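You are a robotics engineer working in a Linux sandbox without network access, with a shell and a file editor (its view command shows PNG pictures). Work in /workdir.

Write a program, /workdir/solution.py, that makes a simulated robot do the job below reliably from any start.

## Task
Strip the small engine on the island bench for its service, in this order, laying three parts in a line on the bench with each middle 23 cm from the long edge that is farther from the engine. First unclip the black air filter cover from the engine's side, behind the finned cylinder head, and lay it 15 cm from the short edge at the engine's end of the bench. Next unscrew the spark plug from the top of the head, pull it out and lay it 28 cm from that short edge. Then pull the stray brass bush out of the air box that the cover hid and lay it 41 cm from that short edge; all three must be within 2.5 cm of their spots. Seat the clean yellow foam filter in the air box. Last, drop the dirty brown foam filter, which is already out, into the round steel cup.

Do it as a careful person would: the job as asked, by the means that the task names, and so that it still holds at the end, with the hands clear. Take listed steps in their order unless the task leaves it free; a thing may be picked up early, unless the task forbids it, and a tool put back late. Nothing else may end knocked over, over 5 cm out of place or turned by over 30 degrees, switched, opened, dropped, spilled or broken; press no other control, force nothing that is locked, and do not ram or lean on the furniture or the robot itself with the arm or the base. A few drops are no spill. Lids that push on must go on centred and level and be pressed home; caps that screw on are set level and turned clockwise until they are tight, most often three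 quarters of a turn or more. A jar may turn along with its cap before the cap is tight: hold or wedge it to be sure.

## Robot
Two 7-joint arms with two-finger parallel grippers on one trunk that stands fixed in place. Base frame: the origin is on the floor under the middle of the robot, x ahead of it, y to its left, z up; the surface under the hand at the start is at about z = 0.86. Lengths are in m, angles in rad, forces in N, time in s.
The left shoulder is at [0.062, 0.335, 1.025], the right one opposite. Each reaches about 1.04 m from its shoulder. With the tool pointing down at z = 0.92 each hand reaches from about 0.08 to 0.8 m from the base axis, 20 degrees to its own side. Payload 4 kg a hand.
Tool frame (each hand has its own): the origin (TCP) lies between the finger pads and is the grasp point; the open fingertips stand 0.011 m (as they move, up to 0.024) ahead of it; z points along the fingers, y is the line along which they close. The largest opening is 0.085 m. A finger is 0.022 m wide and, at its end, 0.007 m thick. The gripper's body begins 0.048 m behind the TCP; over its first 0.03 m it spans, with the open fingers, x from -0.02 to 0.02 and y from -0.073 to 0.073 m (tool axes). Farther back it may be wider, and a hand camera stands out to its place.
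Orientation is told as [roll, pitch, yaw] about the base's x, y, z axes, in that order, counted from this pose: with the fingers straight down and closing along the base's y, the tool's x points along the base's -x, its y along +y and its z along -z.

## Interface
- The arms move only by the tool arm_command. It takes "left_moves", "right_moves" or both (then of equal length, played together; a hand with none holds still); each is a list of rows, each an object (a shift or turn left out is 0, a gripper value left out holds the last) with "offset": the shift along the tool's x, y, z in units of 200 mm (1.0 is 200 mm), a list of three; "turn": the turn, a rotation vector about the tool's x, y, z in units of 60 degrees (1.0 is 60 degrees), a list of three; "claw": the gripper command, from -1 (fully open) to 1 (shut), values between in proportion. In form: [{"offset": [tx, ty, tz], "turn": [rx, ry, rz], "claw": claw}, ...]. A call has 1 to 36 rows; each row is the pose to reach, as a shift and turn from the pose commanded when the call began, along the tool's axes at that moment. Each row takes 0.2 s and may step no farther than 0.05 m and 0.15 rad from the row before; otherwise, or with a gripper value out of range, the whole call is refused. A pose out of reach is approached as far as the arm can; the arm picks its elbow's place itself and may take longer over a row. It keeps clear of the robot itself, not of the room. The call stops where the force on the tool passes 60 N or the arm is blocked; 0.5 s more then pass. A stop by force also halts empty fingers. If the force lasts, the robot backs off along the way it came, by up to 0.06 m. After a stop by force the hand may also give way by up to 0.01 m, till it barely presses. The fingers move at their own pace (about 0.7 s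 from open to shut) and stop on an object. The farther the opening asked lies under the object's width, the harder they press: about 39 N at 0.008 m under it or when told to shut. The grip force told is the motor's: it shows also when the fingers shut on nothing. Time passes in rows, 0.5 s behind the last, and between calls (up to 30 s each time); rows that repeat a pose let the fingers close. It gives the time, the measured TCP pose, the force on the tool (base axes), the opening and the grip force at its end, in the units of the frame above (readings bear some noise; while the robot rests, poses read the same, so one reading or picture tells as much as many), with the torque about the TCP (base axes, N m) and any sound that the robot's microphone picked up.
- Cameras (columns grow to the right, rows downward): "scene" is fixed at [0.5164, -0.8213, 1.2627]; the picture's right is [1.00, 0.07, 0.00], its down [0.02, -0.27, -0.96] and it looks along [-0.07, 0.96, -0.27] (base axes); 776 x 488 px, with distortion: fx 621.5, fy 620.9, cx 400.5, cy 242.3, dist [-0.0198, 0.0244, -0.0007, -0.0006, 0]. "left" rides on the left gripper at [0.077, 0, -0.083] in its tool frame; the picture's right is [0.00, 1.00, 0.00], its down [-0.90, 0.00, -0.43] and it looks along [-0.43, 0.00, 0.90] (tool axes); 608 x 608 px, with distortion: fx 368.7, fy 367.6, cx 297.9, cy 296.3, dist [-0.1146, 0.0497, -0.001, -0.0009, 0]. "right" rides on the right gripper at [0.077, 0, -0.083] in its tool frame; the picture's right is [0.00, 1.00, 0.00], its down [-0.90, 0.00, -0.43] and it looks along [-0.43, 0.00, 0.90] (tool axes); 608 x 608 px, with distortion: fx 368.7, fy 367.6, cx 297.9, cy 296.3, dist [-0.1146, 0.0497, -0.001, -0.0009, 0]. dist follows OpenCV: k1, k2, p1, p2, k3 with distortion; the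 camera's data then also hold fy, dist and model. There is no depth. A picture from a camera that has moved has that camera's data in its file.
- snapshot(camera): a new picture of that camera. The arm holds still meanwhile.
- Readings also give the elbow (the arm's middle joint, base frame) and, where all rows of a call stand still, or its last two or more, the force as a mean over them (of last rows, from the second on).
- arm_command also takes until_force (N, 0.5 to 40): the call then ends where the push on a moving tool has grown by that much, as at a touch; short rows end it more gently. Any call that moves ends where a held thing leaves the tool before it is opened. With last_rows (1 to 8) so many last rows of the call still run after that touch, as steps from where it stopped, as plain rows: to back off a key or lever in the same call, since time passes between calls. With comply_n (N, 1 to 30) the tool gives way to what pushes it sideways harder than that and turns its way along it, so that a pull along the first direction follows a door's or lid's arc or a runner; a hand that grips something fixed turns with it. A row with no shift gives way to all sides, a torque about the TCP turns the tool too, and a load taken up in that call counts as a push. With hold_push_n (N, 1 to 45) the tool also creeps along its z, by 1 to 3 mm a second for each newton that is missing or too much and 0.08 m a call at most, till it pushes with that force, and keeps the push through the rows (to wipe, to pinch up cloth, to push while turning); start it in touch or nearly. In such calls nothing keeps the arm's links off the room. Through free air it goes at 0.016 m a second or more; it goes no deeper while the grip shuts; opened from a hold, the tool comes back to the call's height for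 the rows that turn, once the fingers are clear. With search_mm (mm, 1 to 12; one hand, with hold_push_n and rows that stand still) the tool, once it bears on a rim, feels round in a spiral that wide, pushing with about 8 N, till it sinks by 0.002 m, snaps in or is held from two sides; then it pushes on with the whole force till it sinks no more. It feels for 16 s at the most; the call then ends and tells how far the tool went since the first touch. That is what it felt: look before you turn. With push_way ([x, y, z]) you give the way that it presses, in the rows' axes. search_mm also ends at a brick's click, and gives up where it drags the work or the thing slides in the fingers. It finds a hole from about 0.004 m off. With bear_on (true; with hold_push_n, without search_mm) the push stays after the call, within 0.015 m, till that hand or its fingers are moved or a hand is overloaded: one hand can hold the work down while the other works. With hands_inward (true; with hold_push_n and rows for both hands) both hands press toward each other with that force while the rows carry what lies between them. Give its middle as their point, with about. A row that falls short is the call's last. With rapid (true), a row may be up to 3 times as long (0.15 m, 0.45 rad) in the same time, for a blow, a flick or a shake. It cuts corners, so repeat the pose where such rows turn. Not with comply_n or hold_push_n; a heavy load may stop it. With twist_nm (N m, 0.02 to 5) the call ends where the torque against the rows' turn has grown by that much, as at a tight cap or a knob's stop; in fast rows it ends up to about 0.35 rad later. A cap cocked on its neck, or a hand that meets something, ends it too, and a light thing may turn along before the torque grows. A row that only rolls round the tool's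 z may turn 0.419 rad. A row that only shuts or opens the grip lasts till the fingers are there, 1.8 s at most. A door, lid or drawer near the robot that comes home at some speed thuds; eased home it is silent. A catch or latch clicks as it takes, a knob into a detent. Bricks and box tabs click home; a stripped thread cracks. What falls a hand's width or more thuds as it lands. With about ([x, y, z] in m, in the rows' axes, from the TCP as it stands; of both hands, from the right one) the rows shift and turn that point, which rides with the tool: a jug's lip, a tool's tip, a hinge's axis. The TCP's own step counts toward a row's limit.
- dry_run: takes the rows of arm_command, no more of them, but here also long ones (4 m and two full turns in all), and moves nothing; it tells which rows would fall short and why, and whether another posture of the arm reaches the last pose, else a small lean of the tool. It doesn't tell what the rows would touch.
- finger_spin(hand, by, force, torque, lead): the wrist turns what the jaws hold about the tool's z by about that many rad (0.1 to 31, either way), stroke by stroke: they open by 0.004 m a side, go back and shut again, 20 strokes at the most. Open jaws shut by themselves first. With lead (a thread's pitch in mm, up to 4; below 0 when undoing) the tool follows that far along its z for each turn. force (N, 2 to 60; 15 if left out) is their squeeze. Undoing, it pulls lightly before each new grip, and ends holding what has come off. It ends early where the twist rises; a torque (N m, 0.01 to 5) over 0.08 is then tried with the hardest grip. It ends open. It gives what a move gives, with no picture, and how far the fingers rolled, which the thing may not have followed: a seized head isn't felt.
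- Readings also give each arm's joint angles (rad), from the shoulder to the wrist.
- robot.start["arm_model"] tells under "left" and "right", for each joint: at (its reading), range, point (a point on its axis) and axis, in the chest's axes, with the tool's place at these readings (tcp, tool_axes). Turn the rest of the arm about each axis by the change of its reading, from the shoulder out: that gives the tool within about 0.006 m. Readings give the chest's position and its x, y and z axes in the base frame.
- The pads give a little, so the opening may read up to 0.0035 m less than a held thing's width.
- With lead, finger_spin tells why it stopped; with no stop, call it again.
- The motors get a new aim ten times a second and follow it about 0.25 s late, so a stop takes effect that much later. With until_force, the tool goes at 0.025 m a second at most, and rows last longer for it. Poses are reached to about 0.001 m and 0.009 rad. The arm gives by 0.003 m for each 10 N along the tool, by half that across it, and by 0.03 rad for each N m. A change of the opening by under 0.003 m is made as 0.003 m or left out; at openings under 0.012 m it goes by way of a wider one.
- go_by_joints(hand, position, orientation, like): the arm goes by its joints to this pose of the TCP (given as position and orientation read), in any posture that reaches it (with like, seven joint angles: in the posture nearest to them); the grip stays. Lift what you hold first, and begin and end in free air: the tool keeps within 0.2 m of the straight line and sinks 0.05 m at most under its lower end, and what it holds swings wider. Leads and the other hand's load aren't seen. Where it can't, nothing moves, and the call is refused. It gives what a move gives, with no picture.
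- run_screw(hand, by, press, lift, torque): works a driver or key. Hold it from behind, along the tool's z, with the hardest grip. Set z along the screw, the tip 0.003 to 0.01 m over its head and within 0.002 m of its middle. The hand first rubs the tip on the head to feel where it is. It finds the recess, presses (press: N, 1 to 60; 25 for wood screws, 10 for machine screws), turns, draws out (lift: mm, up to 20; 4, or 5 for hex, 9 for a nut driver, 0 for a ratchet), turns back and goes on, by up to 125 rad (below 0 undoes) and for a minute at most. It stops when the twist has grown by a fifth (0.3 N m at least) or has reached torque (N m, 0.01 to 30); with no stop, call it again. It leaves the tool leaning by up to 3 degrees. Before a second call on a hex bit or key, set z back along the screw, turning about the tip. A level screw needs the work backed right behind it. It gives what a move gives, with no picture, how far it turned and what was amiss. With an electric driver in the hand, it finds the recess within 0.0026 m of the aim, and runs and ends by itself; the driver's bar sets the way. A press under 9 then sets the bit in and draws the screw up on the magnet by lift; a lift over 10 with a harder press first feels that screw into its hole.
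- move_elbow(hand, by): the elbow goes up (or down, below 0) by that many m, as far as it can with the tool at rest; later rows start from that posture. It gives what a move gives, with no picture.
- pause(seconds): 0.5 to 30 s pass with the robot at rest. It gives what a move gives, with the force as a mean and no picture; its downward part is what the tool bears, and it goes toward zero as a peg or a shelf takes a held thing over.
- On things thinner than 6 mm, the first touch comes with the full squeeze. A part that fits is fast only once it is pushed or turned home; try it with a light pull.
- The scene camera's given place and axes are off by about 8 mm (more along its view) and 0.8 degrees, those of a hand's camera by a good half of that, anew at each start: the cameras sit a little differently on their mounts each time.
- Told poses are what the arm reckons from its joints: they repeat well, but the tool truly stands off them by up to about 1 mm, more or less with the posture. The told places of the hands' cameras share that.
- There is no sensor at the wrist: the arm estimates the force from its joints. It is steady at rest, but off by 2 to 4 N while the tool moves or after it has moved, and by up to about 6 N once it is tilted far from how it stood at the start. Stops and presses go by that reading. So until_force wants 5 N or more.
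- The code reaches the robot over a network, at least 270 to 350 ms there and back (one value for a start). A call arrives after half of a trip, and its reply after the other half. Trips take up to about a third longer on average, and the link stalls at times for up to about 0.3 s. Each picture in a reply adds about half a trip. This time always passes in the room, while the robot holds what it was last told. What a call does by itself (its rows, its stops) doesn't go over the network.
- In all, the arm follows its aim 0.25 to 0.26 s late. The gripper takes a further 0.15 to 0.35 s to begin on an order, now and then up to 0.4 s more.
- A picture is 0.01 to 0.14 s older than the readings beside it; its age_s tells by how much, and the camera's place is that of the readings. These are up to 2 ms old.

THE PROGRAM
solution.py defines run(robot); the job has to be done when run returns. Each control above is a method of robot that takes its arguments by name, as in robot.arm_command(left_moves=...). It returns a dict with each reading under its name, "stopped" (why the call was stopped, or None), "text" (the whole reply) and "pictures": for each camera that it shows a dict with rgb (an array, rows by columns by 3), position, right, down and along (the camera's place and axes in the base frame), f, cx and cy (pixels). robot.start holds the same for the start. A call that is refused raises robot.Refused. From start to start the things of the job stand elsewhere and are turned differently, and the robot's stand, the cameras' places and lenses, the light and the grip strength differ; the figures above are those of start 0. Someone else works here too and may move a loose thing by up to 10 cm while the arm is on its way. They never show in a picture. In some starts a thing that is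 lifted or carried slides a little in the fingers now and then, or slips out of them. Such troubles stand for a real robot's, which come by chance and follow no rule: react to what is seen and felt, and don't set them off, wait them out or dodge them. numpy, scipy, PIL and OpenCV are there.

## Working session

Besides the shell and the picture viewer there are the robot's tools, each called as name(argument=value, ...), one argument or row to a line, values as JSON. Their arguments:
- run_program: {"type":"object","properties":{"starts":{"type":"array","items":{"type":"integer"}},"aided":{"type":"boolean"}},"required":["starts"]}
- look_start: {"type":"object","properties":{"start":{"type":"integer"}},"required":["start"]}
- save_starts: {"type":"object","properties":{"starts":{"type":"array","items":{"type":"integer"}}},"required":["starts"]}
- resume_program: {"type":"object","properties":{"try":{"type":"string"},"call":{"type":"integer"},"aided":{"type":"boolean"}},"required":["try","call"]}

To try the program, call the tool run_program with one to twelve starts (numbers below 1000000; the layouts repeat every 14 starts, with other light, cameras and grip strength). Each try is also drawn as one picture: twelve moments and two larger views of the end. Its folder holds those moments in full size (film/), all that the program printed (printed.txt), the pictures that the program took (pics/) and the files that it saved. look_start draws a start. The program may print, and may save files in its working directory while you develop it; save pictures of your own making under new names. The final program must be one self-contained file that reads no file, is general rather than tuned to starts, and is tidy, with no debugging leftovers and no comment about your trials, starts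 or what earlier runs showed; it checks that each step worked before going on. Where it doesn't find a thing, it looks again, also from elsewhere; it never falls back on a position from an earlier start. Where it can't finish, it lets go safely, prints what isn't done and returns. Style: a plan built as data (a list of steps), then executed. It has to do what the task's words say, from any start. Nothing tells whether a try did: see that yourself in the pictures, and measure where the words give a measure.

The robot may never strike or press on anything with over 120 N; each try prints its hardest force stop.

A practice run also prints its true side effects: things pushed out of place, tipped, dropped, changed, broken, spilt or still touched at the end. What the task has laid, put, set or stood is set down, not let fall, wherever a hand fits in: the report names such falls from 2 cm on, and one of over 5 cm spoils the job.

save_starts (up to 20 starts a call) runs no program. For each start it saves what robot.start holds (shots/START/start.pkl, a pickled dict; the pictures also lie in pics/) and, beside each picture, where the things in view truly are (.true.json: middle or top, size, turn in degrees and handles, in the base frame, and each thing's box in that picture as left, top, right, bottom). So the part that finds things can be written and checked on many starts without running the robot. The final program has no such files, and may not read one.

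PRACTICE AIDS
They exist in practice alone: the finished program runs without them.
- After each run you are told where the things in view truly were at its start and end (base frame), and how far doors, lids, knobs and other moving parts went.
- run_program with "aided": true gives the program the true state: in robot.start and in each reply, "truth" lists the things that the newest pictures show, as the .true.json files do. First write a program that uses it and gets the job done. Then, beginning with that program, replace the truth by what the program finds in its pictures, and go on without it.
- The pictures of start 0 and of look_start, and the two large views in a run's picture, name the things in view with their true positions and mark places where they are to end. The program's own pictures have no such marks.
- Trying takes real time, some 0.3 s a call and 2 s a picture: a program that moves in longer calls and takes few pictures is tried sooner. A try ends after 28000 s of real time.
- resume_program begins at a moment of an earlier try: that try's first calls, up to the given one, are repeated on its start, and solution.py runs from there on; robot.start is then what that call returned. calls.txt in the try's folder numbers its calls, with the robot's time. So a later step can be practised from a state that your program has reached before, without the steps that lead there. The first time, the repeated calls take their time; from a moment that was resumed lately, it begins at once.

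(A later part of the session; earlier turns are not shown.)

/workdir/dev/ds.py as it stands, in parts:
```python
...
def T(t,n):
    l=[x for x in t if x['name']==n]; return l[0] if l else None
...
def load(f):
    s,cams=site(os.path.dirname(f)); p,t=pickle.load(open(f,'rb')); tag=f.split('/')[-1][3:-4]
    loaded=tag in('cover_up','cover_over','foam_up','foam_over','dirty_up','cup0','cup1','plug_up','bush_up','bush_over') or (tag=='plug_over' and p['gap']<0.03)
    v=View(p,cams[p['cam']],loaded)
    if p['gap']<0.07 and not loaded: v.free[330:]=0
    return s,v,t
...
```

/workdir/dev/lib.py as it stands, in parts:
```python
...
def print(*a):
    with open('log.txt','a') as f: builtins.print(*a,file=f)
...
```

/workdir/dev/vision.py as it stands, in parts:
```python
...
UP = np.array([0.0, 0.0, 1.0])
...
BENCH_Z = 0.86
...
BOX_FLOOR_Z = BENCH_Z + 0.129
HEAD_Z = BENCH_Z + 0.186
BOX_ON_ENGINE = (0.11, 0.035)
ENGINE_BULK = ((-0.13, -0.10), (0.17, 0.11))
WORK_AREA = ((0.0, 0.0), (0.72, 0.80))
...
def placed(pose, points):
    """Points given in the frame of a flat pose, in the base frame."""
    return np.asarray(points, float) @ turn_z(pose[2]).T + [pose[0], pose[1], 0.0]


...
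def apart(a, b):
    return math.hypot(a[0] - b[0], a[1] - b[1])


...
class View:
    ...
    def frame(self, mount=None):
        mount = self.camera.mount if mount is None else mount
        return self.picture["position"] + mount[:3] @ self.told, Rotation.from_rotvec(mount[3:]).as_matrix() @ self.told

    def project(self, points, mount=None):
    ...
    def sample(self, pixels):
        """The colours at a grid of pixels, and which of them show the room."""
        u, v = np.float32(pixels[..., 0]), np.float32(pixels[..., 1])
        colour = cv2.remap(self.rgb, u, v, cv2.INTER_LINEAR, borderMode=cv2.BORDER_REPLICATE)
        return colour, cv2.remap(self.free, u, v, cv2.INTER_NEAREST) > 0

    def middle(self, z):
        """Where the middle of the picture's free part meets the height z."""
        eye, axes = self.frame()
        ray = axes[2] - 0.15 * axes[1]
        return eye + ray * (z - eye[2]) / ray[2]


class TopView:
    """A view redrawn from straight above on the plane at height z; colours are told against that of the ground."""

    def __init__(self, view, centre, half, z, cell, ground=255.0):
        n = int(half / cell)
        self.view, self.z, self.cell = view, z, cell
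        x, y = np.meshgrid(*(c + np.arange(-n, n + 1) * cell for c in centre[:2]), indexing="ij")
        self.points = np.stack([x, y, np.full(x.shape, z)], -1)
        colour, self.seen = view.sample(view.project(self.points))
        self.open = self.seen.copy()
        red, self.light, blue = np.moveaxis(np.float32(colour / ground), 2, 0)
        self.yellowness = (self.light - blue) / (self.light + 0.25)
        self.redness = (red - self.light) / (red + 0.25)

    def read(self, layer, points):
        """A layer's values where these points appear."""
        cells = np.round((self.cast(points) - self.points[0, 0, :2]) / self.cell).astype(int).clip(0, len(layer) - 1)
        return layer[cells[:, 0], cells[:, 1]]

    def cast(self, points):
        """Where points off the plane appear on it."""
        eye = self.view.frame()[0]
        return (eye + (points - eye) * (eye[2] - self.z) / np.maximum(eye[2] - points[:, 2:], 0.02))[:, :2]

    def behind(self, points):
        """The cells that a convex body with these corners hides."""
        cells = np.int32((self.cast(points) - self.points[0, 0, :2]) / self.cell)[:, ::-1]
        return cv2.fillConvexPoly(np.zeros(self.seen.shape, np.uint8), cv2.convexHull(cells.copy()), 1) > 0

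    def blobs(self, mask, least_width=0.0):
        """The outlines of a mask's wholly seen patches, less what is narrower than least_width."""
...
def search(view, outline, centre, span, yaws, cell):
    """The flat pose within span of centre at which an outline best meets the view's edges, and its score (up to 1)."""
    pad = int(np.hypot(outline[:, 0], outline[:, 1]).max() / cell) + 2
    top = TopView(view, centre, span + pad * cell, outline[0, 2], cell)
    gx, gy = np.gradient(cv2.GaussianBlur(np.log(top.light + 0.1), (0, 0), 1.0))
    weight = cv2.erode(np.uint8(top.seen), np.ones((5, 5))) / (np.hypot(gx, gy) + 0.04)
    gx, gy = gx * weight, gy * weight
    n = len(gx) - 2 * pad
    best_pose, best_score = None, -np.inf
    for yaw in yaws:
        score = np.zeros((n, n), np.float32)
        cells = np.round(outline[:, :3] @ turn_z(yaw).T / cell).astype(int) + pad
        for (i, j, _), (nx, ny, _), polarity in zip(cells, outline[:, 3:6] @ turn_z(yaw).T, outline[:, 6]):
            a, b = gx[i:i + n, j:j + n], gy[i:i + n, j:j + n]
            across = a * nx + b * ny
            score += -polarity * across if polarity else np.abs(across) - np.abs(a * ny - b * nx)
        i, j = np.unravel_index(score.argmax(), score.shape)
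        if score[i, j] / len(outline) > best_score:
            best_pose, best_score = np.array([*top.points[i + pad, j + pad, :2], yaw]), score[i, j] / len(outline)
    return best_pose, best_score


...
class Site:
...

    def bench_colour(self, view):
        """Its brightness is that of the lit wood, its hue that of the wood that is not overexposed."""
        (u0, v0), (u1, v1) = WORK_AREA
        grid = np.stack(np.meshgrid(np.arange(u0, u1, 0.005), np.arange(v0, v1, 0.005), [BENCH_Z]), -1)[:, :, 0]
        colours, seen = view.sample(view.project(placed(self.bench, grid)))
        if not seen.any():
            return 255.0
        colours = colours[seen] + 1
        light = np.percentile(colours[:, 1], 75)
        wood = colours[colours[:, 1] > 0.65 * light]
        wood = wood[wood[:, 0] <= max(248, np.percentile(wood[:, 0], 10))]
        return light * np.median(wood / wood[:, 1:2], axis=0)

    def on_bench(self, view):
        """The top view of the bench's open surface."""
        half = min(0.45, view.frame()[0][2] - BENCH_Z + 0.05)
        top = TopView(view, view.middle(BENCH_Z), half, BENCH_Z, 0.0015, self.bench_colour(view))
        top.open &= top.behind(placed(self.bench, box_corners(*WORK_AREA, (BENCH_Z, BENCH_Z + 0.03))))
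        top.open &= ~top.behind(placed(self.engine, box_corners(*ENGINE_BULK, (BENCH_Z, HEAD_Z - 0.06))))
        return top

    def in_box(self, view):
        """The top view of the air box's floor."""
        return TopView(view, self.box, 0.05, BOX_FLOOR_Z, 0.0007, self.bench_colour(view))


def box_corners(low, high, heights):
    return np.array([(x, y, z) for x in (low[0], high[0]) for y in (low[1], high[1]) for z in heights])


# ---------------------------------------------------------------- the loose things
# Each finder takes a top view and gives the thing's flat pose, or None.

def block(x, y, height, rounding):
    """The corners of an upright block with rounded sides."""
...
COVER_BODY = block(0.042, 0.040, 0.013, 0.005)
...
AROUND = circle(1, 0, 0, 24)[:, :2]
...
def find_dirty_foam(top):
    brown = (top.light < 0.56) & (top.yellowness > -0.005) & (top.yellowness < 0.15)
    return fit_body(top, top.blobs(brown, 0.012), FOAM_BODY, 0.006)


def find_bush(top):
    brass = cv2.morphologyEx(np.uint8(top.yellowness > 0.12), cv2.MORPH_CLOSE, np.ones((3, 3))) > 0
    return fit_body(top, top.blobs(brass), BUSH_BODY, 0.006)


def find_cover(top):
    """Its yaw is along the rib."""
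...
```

View /workdir/z.png

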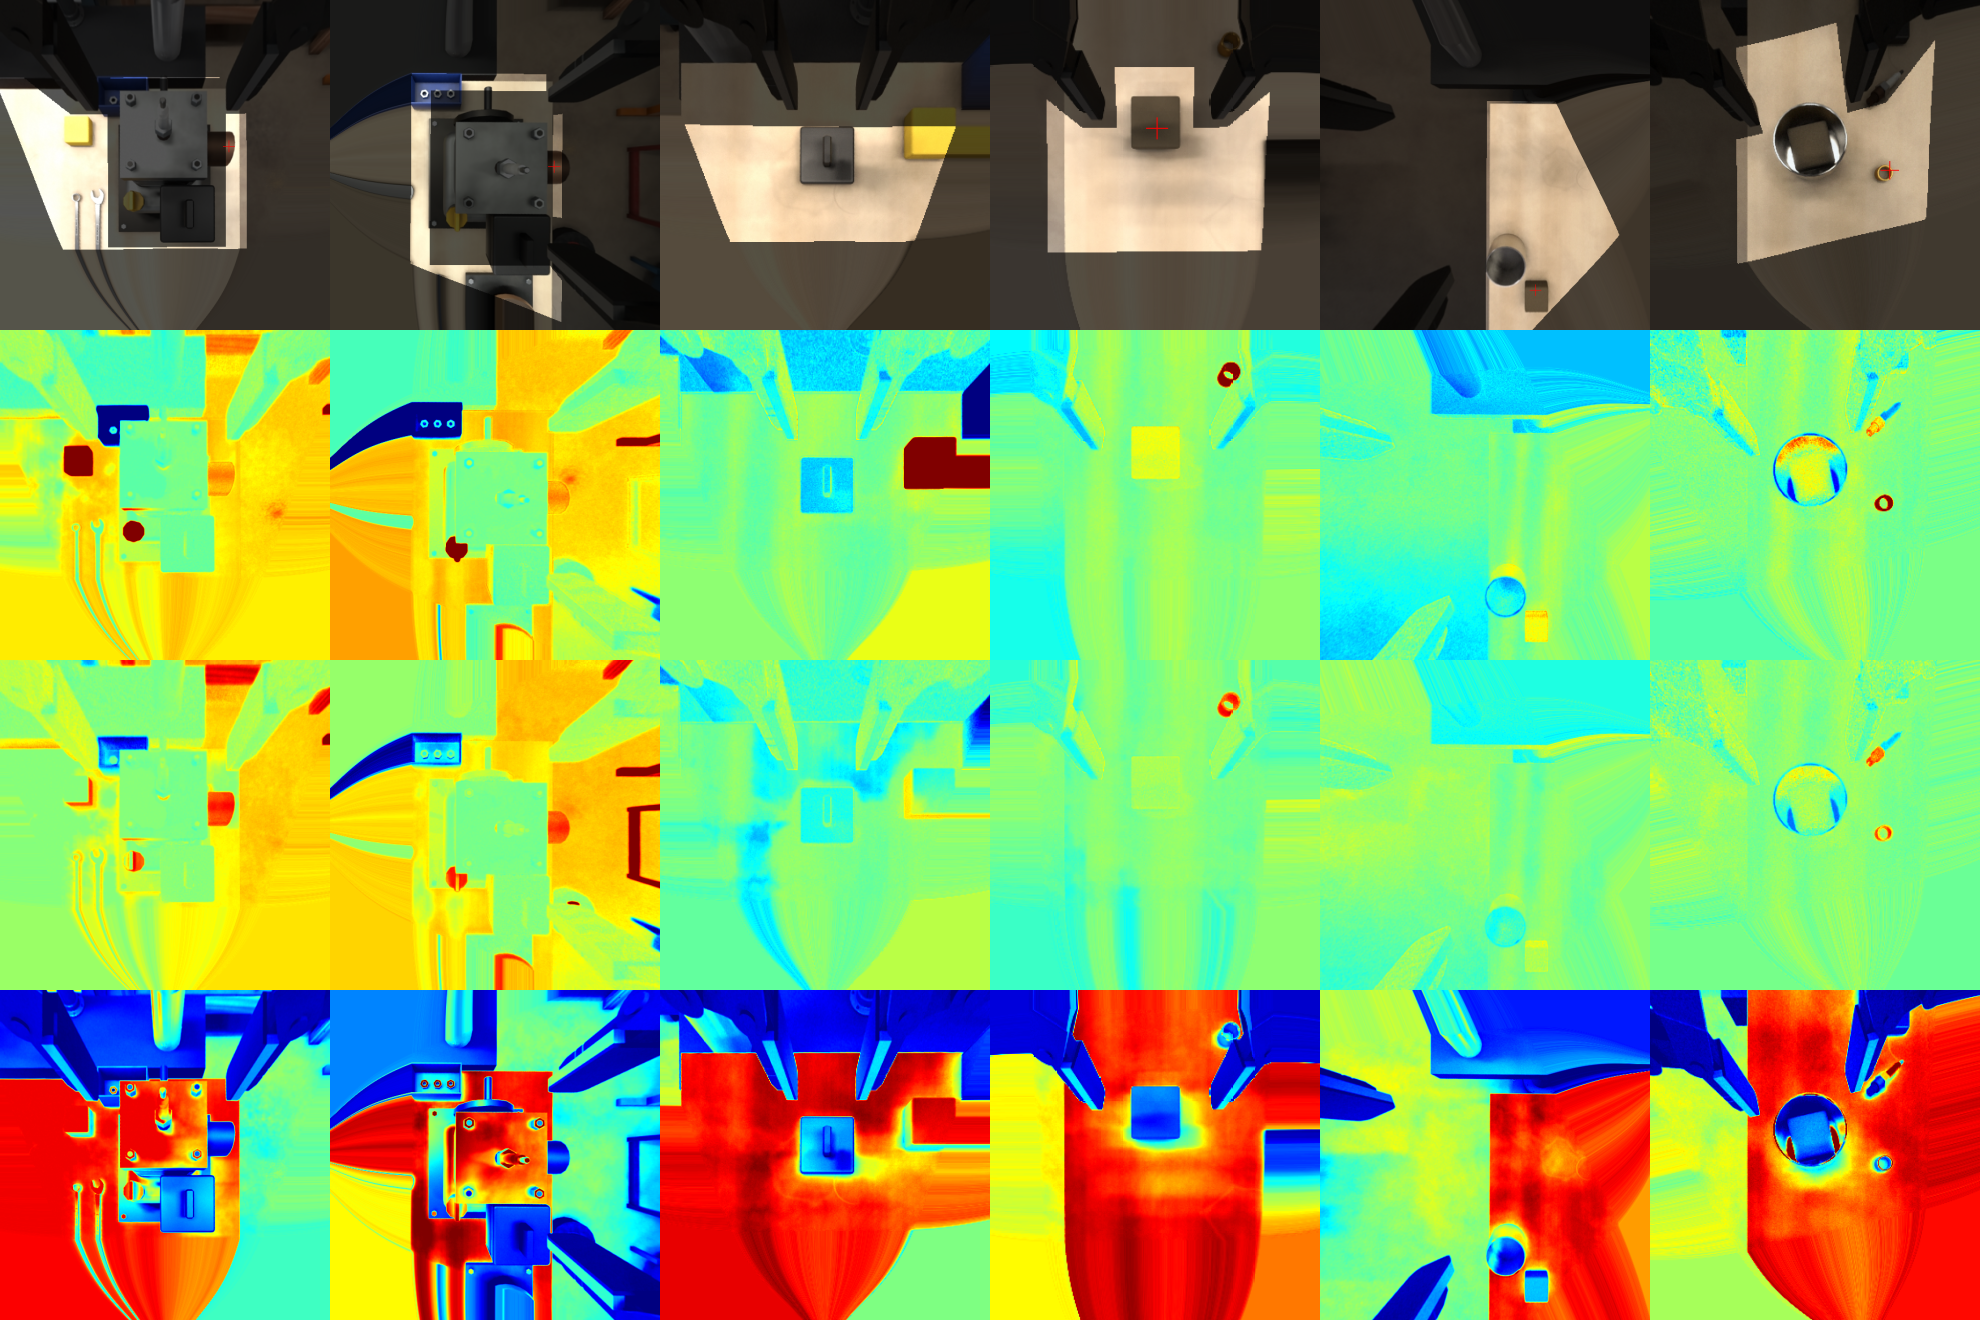

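```bash
cd /workdir; python3 - <<'EOF'
s=open('dev/vision.py').read()
def rep(a,b,n=1):
    global s
    assert s.count(a)>=1,a
    s=s.replace(a,b)
a=s.index('class TopView:'); b=s.index('    def read(self')
s=s[:a]+'''class TopView:
    """A view redrawn from straight above on the plane at height z."""

    def __init__(self, view, centre, half, z, cell):
        n = int(half / cell)
        self.view, self.z, self.cell = view, z, cell
        x, y = np.meshgrid(*(c + np.arange(-n, n + 1) * cell for c in centre[:2]), indexing="ij")
        self.points = np.stack([x, y, np.full(x.shape, z)], -1)
        self.colour, self.seen = view.sample(view.project(self.points))
        self.open = self.seen.copy()
        self.wood = self.light = self.yellowness = self.redness = None

    def compare_with(self, wood):
        """Tells the colours against that of the bench's wood, which takes out exposure and colour cast."""
        self.wood = wood
        red, self.light, blue = np.moveaxis(cv2.GaussianBlur(self.colour, (0, 0), 0.6) / wood, 2, 0)
        self.yellowness = (self.light - blue) / (self.light + 0.25)
        self.redness = (red - self.light) / (red + 0.25)
        return self

'''+s[b:]
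rep("np.log(top.light + 0.1)","np.log(top.colour.mean(2) + 25)")
a=s.index('    def bench_colour'); b=s.index('def box_corners')
s=s[:a]+'''    def on_bench(self, view):
        """The top view of the bench's open surface."""
        top = TopView(view, view.middle(BENCH_Z), min(0.45, view.frame()[0][2] - BENCH_Z + 0.05), BENCH_Z, 0.0015)
        top.open &= top.behind(placed(self.bench, box_corners(*WORK_AREA, (BENCH_Z, BENCH_Z + 0.03))))
        top.open &= ~top.behind(placed(self.engine, box_corners(*ENGINE_BULK, (BENCH_Z, HEAD_Z - 0.06))))
        return top.compare_with(wood_colour(top.colour[top.open] if top.open.any() else top.colour[top.seen]))

    def in_box(self, view):
        """The top view of the air box's floor."""
        return TopView(view, self.box, 0.05, BOX_FLOOR_Z, 0.0007).compare_with(self.on_bench(view).wood)


def wood_colour(colours):
    """Its brightness is that of the lit wood, its hue that of the wood that is not overexposed."""
    light = np.percentile(colours[:, 1], 75) + 1
    wood = colours[colours[:, 1] + 1 > 0.65 * light] + 1
    wood = wood[wood[:, 0] <= max(248, np.percentile(wood[:, 0], 10))]
    return light * np.median(wood / wood[:, 1:2], axis=0)


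'''+s[b:]
rep("ENGINE_BULK = ((-0.13, -0.10), (0.17, 0.11))","ENGINE_BULK = ((-0.12, -0.10), (0.16, 0.16))")
rep("brown = (top.light < 0.56) & (top.yellowness > -0.005) & (top.yellowness < 0.15)","brown = (top.light < 0.4 + 2.5 * top.yellowness) & (top.yellowness > 0.01) & (top.yellowness < 0.15)")
rep("np.uint8(top.yellowness > 0.12)","np.uint8(top.yellowness > 0.13)")
open('dev/vision.py','w').write(s)
EOF
cat > dev/t6.py <<'EOF'
from ds import *
for f in glob.glob('runs/00[56]*/*_foam0.pkl')+glob.glob('runs/00[56]*/*_cover_laid.pkl'):
  s,v,t=load(f); top=s.on_bench(v); q=find_cover(top)
  if q is None: continue
  for b in top.blobs((top.light < 0.7) & (top.yellowness < -0.015), 0.012):
    if apart(b.mean(0),q)>0.02: continue
    print(np.round(q-np.r_[T(t,'air filter cover')['centre'][:2],0],4),np.round(((top.cast(placed(q, COVER_BODY) + top.z * UP) @ AROUND.T).max(0)-(b @ AROUND.T).max(0))*1000,0).astype(int))
EOF
python3 dev/t6.py; python3 dev/t5.py
```

```text
[-1.0000e-04 -3.0000e-04  3.1416e+00] [2 4 5 5 5 5 5 4 3 3 4 4 2 3 4 4 4 4 2 3 4 3 3 3]
[ 1.4000e-03 -5.0000e-04  3.1577e+00] [0 1 2 4 4 4 3 1 1 1 1 2 1 1 2 2 3 2 2 1 1 1 1 2]
[ 3.0000e-04 -3.0000e-03  3.1416e+00] [3 4 4 4 3 3 2 2 1 2 3 3 3 4 5 5 5 5 4 4 4 3 3 3]
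[ 0.0007 -0.001   0.    ] [0 3 4 4 4 4 3 2 1 1 1 1 1 3 3 3 3 2 1 1 2 2 2 3]
[ 0.0037  0.0001 -0.0051] [0 2 3 3 3 3 2 2 2 2 2 2 0 2 3 3 3 3 1 2 2 2 2 2]
[5.000e-04 5.000e-04 3.166e+00] [2 4 5 5 6 6 5 2 1 1 2 3 2 3 3 4 4 3 1 1 2 2 2 3]
[-7.0000e-04  2.0000e-04  3.1416e+00] [2 5 5 5 5 4 3 4 3 3 3 3 2 3 3 3 4 3 3 3 3 3 3 3]
[1.8000e-03 4.0000e-04 3.1439e+00] [0 2 4 6 6 5 4 4 3 2 3 2 0 3 3 3 3 3 1 1 2 2 2 3]
[-0.0002  0.0016  0.    ] [-1  1  2  4  4  3  3  3  1  1  1  1  1  2  2  2  2  2  2  2  2  1  1  1]
[2.7000e-03 2.2000e-03 3.1586e+00] [-1  1  2  3  3  4  4  1  0  0  1  2  0  1  2  2  2  2  1  0  1  1  1  1]
[ 7.0000e-04 -1.3000e-03  3.1416e+00] [3 3 2 1 2 2 1 2 3 3 4 4 1 2 3 3 3 3 2 2 3 2 2 3]
[ 0.0018 -0.0013  0.    ] [2 2 2 1 2 2 2 2 2 2 2 2 2 3 3 3 3 3 1 2 2 2 2 3]
[ 1.3000e-03 -1.9000e-03  3.1416e+00] [3 3 2 1 1 1 1 3 3 3 3 3 2 4 4 4 4 4 1 2 2 2 3 3]
[ 1.6000e-03 -1.8000e-03  3.1416e+00] [2 4 3 2 2 2 1 2 2 2 3 3 2 3 3 3 3 3 1 1 2 2 3 4]
[ 2.3000e-03 -8.0000e-04  3.1369e+00] [1 3 2 2 2 1 1 2 3 2 2 2 2 3 3 2 3 2 0 2 2 2 3 3]
[ 3.0000e-04 -5.0000e-04  3.1416e+00] [3 3 3 2 2 2 2 2 3 3 3 3 3 3 3 3 3 3 2 2 3 2 3 3]
[-0.0009 -0.0001 -0.    ] [3 3 2 2 2 1 1 3 4 4 4 3 2 3 4 3 4 3 1 1 2 1 2 3]
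[-3.0000e-04  1.0000e-03  3.1496e+00] [2 3 2 2 2 2 0 1 2 2 3 3 1 3 3 2 2 2 2 1 2 2 2 2]
[1.8000e-03 1.5000e-03 3.1416e+00] [2 3 2 1 2 2 0 2 2 2 2 2 2 2 2 2 2 2 1 1 1 1 2 3]
new foam air filter time 0.001
   full 48 err [1.4 2.2 3.2] score [0.78 0.96 1.31 1.69 2.35]
   part 3 err [1.  2.1 2.4] score [0.75 0.86 1.29 1.33 1.35]
   bad []
   false 0 []
   miss 0 []
dirty foam air filter time 0.002
   full 50 err [2.4 4.6 6.1] score [0.38 0.82 1.21 1.78 4.64]
   part 2 err [7.5 8.4 8.6] score [1.88 2.22 3.61 4.99 5.33]
   bad [('005_start1/01_r0', 5.3, 1.83), ('005_start1/02_r1', 8.6, 1.88), ('005_start2/17_plug_over', 6.1, 0.89), ('006_start10/26_plug_over', 5.1, 1.4), ('006_start10/49_cup3', 5.8, 3.36), ('006_start5/02_r1', 6.4, 5.33)]
   false 0 []
   miss 4 ['006_start5/44_cup3', '006_start6/44_cup3', '006_start7/44_cup3', '006_start9/44_cup3']
bronze bush time 0.001
   full 28 err [1.5 2.5 3.3] score [0.22 0.26 0.29 0.47 0.49]
   bad []
   false 0 []
   miss 0 []
air filter cover time 0.003
   full 12 err [1.5 3.4 3.7] score [1.02 1.19 1.77 2.74 2.96]
   part 12 err [1.4 2.3 2.4] score [1.17 1.44 1.86 2.59 2.72]
   bad []
   false 19 [('006_start13/03_r2', 3.52, 0.06), ('006_start6/02_r1', 3.57, 0.04), ('006_start6/03_r2', 3.58, 0.1), ('006_start13/02_r1', 3.66, 0.07), ('006_start13/01_r0', 3.68, 0.06), ('006_start7/02_r1', 3.76, 0.01), ('005_start1/02_r1', 3.91, 0.11), ('005_start3/01_r0', 3.91, 0.06)]
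   miss 0 []
   rib [0.23, 0.24, 0.25, 0.26, 0.26, 0.27, 0.28, 0.28] [0.09, 0.1, 0.1, 0.1, 0.11, 0.14, 0.15, 0.17]
sooty spark plug time 0.01
   full 7 err [3.2 3.6 3.6] score [0.67 0.68 0.7  0.71 0.72]
   part 16 err [2.3 7.5 8.2] score [0.52 0.53 0.59 0.66 0.72]
   bad [('006_start13/41_cup0', 7.8, 0.57), ('006_start13/44_cup3', 5.7, 0.58), ('006_start7/41_cup0', 8.2, 0.54), ('006_start7/44_cup3', 7.2, 0.6)]
   false 9 [('006_start6/44_cup3', 0.39, 0.39), ('006_start13/42_cup1', 0.39, 0.39), ('006_start6/42_cup1', 0.38, 0.38), ('005_start1/40_cup3', 0.37, 0.37), ('006_start6/41_cup0', 0.37, 0.37), ('006_start9/41_cup0', 0.36, 0.36), ('006_start9/42_cup1', 0.34, 0.34), ('005_start1/37_cup0', 0.32, 0.32)]
   miss 0 []
steel parts cup time 0.036
   full 31 err [1.2 2.4 6.8] score [0.46 0.51 0.56 0.64 0.67]
   part 25 err [1.9 3.5 5.5] score [0.49 0.52 0.57 0.63 0.66]
   bad [('005_start1/01_r0', 5.5, 0.56), ('005_start1/02_r1', 6.8, 0.51)]
   false 81 [('006_start9/26_bush_laid', 0.39, 0.39), ('005_start1/22_bush_laid', 0.33, 0.33), ('006_start7/26_bush_laid', 0.33, 0.33), ('005_start4/08_l4', 0.33, 0.33), ('006_start10/13_cover_laid', 0.31, 0.31), ('005_start1/08_l4', 0.31, 0.31), ('005_start2/13_cover_laid', 0.3, 0.3), ('005_start3/22_plug_laid', 0.26, 0.26)]
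   miss 0 []
```

```bash
cd /workdir; cat runs/00[234]*/printed.txt runs/00[234]*/log.txt runs/00[56]*/log.txt runs/00[56]*/printed.txt 2>/dev/null | grep -o -i -E "(stopped|short|reach|limit)[^']*" | sed -E 's/[0-9.]+/N/g' | sort | uniq -c | sort -rn | head -20; grep -h -E "cup|dirty" -A3 runs/006_start5/log.txt | sed -E 's/ el \[[^]]*\]//' | cut -c1-250 | tail -32; python3 - <<'EOF'
import pickle
for s in range(14):
    d=pickle.load(open(f'/workdir/shots/{s}/start.pkl','rb'))
    print(s,d['left_position'],d['left_orientation'],d['right_position'],d['right_orientation'],round(d['left_joint angles'][6],2),round(d['right_joint angles'][6],2),d['chest position'])
print(d.keys(), d['pictures']['right'].keys(), d['stopped'] if 'stopped' in d else None)
print([(j['range']) for j in d['arm_model']['left']['joints']] if 'joints' in d['arm_model']['left'] else d['arm_model']['left'])
EOF
```

```text
     47 stopped in row N (left hand): the force on the tool changed by as much as was asked; the commanded pose now lies on the row
      4 stopped
      3 stopped: it has come off its thread and is still held
      1 stopped: it turns too hard, or the strokes slip, at about N N m
      1 stopped in row N (right hand): the force on the tool changed by as much as was asked; the commanded pose now lies on the row
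      1 stopped in row N (left hand): the held thing left the tool; the commanded pose is now the measured one
      1 reach, approached as far as the arm can: row N (row N: joint N at its end (N is at the shoulder); short by N m and N rad)
38_dirty0 {'name': 'dirty foam air filter', 'centre': [0.82, -0.15, 0.872], 'corners': [[0.789, -0.18, 0.873], [0.851, -0.18, 0.873], [0.851, -0.12, 0.873], [0.789, -0.12, 0.873]], 'top_z': 0.884}
{'name': 'steel parts cup', 'centre': [0.447, -0.206, 0.885], 'size': [0.1, 0.1, 0.05], 'yaw': -162.0, 'tilt': 0, 'foot_top_z': [0.86, 0.91]}
 t 224.0 p [0.8202, -0.1494, 0.9505] o [-0.007, 0.382, -3.142] F [0.6, -1.8, -1.0] T [0.22, 0.03, 0.24] gap 0.0852 0.0 q [0.344, 1.005, 0.278, 0.614, -0.166, 1.164, -0.197] []
39_dirty1 {'name': 'dirty foam air filter', 'centre': [0.82, -0.15, 0.872], 'corners': [[0.789, -0.18, 0.873], [0.851, -0.18, 0.873], [0.851, -0.12, 0.873], [0.789, -0.12, 0.873]], 'top_z': 0.884}
 t 225.6 p [0.8203, -0.1492, 0.9223] o [-0.009, 0.386, -3.138] F [1.0, -1.1, 0.2] T [0.13, 0.04, 0.22] gap 0.0852 0.3 q [0.349, 1.011, 0.272, 0.696, -0.166, 1.073, -0.192] []
 t 228.1 p [0.8187, -0.1513, 0.8877] o [-0.007, 0.382, -3.14] F [1.1, -1.3, 0.9] T [0.0, 0.15, 0.17] gap 0.0852 0.1 q [0.353, 1.03, 0.265, 0.768, -0.168, 0.99, -0.187] []
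grip t 229.7 p [0.8187, -0.151, 0.8892] o [-0.007, 0.382, -3.14] F [1.6, -0.7, 2.9] T [-0.02, 0.29, 0.19] gap 0.0472 3.9 q [0.353, 1.028, 0.265, 0.766, -0.168, 0.99, -0.187] []
--
40_dirty_up {'name': 'dirty foam air filter', 'centre': [0.822, -0.149, 0.947], 'corners': [[0.793, -0.18, 0.939], [0.852, -0.18, 0.939], [0.852, -0.119, 0.939], [0.793, -0.119, 0.939]], 'top_z': 0.961}
 t 235.1 p [0.3988, -0.2204, 1.0012] o [-0.004, 0.3, -2.822] F [1.4, -1.6, -0.3] T [0.11, 0.11, 0.16] gap 0.0468 2.7 q [0.485, -0.035, 0.178, 2.098, -0.003, 0.777, 0.017] []
41_cup0 {'name': 'steel parts cup', 'centre': [0.447, -0.206, 0.885], 'yaw': -162.0, 'tilt': 0, 'foot_top_z': [0.86, 0.91]}
 t 236.9 p [0.4481, -0.2062, 0.9596] o [-0.002, 0.295, -2.822] F [0.9, -1.7, 0.2] T [0.18, 0.05, 0.15] gap 0.0468 3.1 q [0.464, 0.147, 0.187, 2.054, -0.065, 0.648, 0.082] []
42_cup1 {'name': 'steel parts cup', 'centre': [0.447, -0.206, 0.885], 'yaw': -162.0, 'tilt': 0, 'foot_top_z': [0.86, 0.91]}
 t 239.5 p [0.4468, -0.2064, 0.9299] o [-0.002, 0.298, -2.82] F [0.7, -0.4, 0.8] T [-0.02, 0.02, 0.15] gap 0.0468 2.5 q [0.452, 0.195, 0.175, 2.117, -0.089, 0.534, 0.106] []
grip t 241.0 p [0.4468, -0.2065, 0.9302] o [-0.002, 0.298, -2.82] F [0.8, -0.6, 1.1] T [-0.01, 0.03, 0.17] gap 0.072 0.0 q [0.452, 0.194, 0.176, 2.117, -0.089, 0.536, 0.106] []
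43_cup2 {'name': 'dirty foam air filter', 'centre': [0.444, -0.207, 0.875], 'corners': [[0.424, -0.245, 0.876], [0.484, -0.225, 0.876], [0.465, -0.169, 0.876], [0.405, -0.19, 0.876]], 'top_z': 0.887}
 t 242.8 p [0.447, -0.2055, 1.0] o [-0.002, 0.3, -2.822] F [1.2, -1.3, -1.9] T [0.06, 0.03, 0.16] gap 0.072 0.1 q [0.469, 0.086, 0.182, 1.977, -0.037, 0.78, 0.051] []
44_cup3 {'name': 'dirty foam air filter', 'centre': [0.444, -0.207, 0.875], 'corners': [[0.424, -0.245, 0.876], [0.484, -0.225, 0.876], [0.465, -0.169, 0.876], [0.405, -0.19, 0.876]], 'top_z': 0.887}
 t 244.8 p [0.4471, -0.2061, 1.1002] o [0.0, 0.3, -2.82] F [0.3, -2.8, -1.0] T [0.3, -0.06, 0.21] gap 0.072 0.1 q [0.471, 0.005, 0.171, 1.723, -0.009, 1.114, 0.024] []
0 [0.3376, 0.1663, 1.2545] [0.0, 0.0, 0.002] [0.3689, -0.0764, 1.2546] [0.0, 0.0, -0.002] 2.61 2.45 [0.0, 0.0, 1.0248]
1 [0.2467, 0.626, 1.2547] [0.0, 0.0, 0.0] [0.3665, -0.0855, 1.2544] [0.0, 0.0, 0.0] -2.08 2.47 [0.0001, -0.0001, 1.0248]
2 [0.2685, 0.6113, 1.2547] [0.0, 0.0, 0.0] [0.358, -0.1163, 1.2541] [0.0, 0.002, 0.0] -2.15 2.49 [-0.0001, 0.0002, 1.0248]
3 [0.3179, 0.2012, 1.2548] [0.0, 0.0, 0.0] [0.348, -0.1436, 1.2539] [-0.002, 0.002, 0.0] 2.68 2.56 [-0.0, -0.0002, 1.0249]
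4 [0.3178, 0.2011, 1.2544] [0.0, 0.0, -0.001] [0.3617, -0.1042, 1.2548] [0.0, 0.0, -0.003] 2.68 2.47 [-0.0, -0.0002, 1.0249]
5 [0.2731, 0.6058, 1.2545] [0.0, 0.002, 0.0] [0.365, -0.0916, 1.2546] [0.0, 0.0, 0.0] -2.13 2.46 [-0.0001, 0.0, 1.0249]
6 [0.32, 0.1978, 1.2543] [0.0, 0.0, 0.0] [0.3663, -0.0857, 1.2546] [0.0, 0.0, 0.0] 2.68 2.47 [0.0002, 0.0001, 1.0247]
7 [0.3165, 0.2034, 1.2548] [0.002, -0.002, 0.0] [0.3695, -0.0665, 1.2555] [0.004, -0.002, 0.0] 2.68 2.44 [-0.0, -0.0001, 1.0251]
8 [0.3289, 0.1832, 1.2546] [0.0, -0.002, 0.002] [0.3685, -0.0752, 1.2551] [0.002, -0.002, 0.0] 2.64 2.44 [-0.0, -0.0, 1.0248]
9 [0.2461, 0.6264, 1.2547] [0.0, 0.0, 0.0] [0.3688, -0.0771, 1.2548] [0.0, -0.002, -0.002] -2.06 2.45 [0.0001, -0.0001, 1.0249]
10 [0.2599, 0.6158, 1.255] [0.0, 0.0, 0.0] [0.3734, -0.0411, 1.2545] [0.002, 0.0, 0.0] -2.14 2.4 [0.0, -0.0001, 1.0248]
11 [0.2637, 0.6147, 1.2544] [0.0, 0.0, 0.0] [0.3628, -0.0997, 1.2547] [-0.002, 0.002, -0.002] -2.16 2.46 [0.0, 0.0001, 1.0248]
12 [0.2922, 0.5914, 1.2549] [-0.002, 0.0, 0.0] [0.3582, -0.1156, 1.2546] [0.0, 0.0, 0.0] -2.24 2.48 [0.0, -0.0001, 1.0248]
13 [0.3112, 0.2111, 1.2548] [0.0, 0.0, 0.0] [0.364, -0.0937, 1.2553] [0.0, -0.002, 0.0] 2.67 2.48 [-0.0, 0.0, 1.0247]
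dict_keys(['stopped', 'text', 'time_s', 'left_position', 'left_orientation', 'left_force', 'left_torque', 'left_finger_gap', 'left_grip_force', 'left_joint angles', 'left_elbow', 'right_position', 'right_orientation', 'right_force', 'right_torque', 'right_finger_gap', 'right_grip_force', 'right_joint angles', 'right_elbow', 'chest position', 'chest axes', 'pictures', 'arm_model']) dict_keys(['position', 'right', 'down', 'along', 'f', 'cx', 'cy', 'fy', 'dist', 'model', 'age_s', 'rgb']) None
{'at': [0.9526, -0.04992, 0.47647, 1.22732, 0.02426, 1.95861, 2.67454], 'range': [[-3.05433, 3.05433], [-2.19911, 2.19911], [-3.05433, 3.05433], [0.03491, 2.53073], [-3.05433, 3.05433], [-2.04204, 2.04204], [-3.05433, 3.05433]], 'point': [[0.06, 0.33, -0.1284], [0.0644, 0.3331, 0.0], [0.0635, 0.3454, 0.2101], [0.0545, 0.3483, 0.4204], [0.2238, 0.2557, 0.4993], [0.3113, 0.2113, 0.5394], [0.3112, 0.2111, 0.3719]], 'axis': [[0.0, 0.0, -1.0], [0.815, 0.5795, 0.0], [-0.0289, 0.0407, 0.9988], [0.4587, 0.8883, -0.0229], [0.8265, -0.417, 0.3781], [0.4506, 0.8927, -0.0004], [-0.0002, -0.0003, -1.0]], 'slides': [False, False, False, False, False, False, False], 'tcp': [0.3112, 0.2111, 0.2299], 'tool_axes': [[-1.0, 0.0004, 0.0002], [0.0004, 1.0, -0.0003], [-0.0002, -0.0003, -1.0]]}
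```

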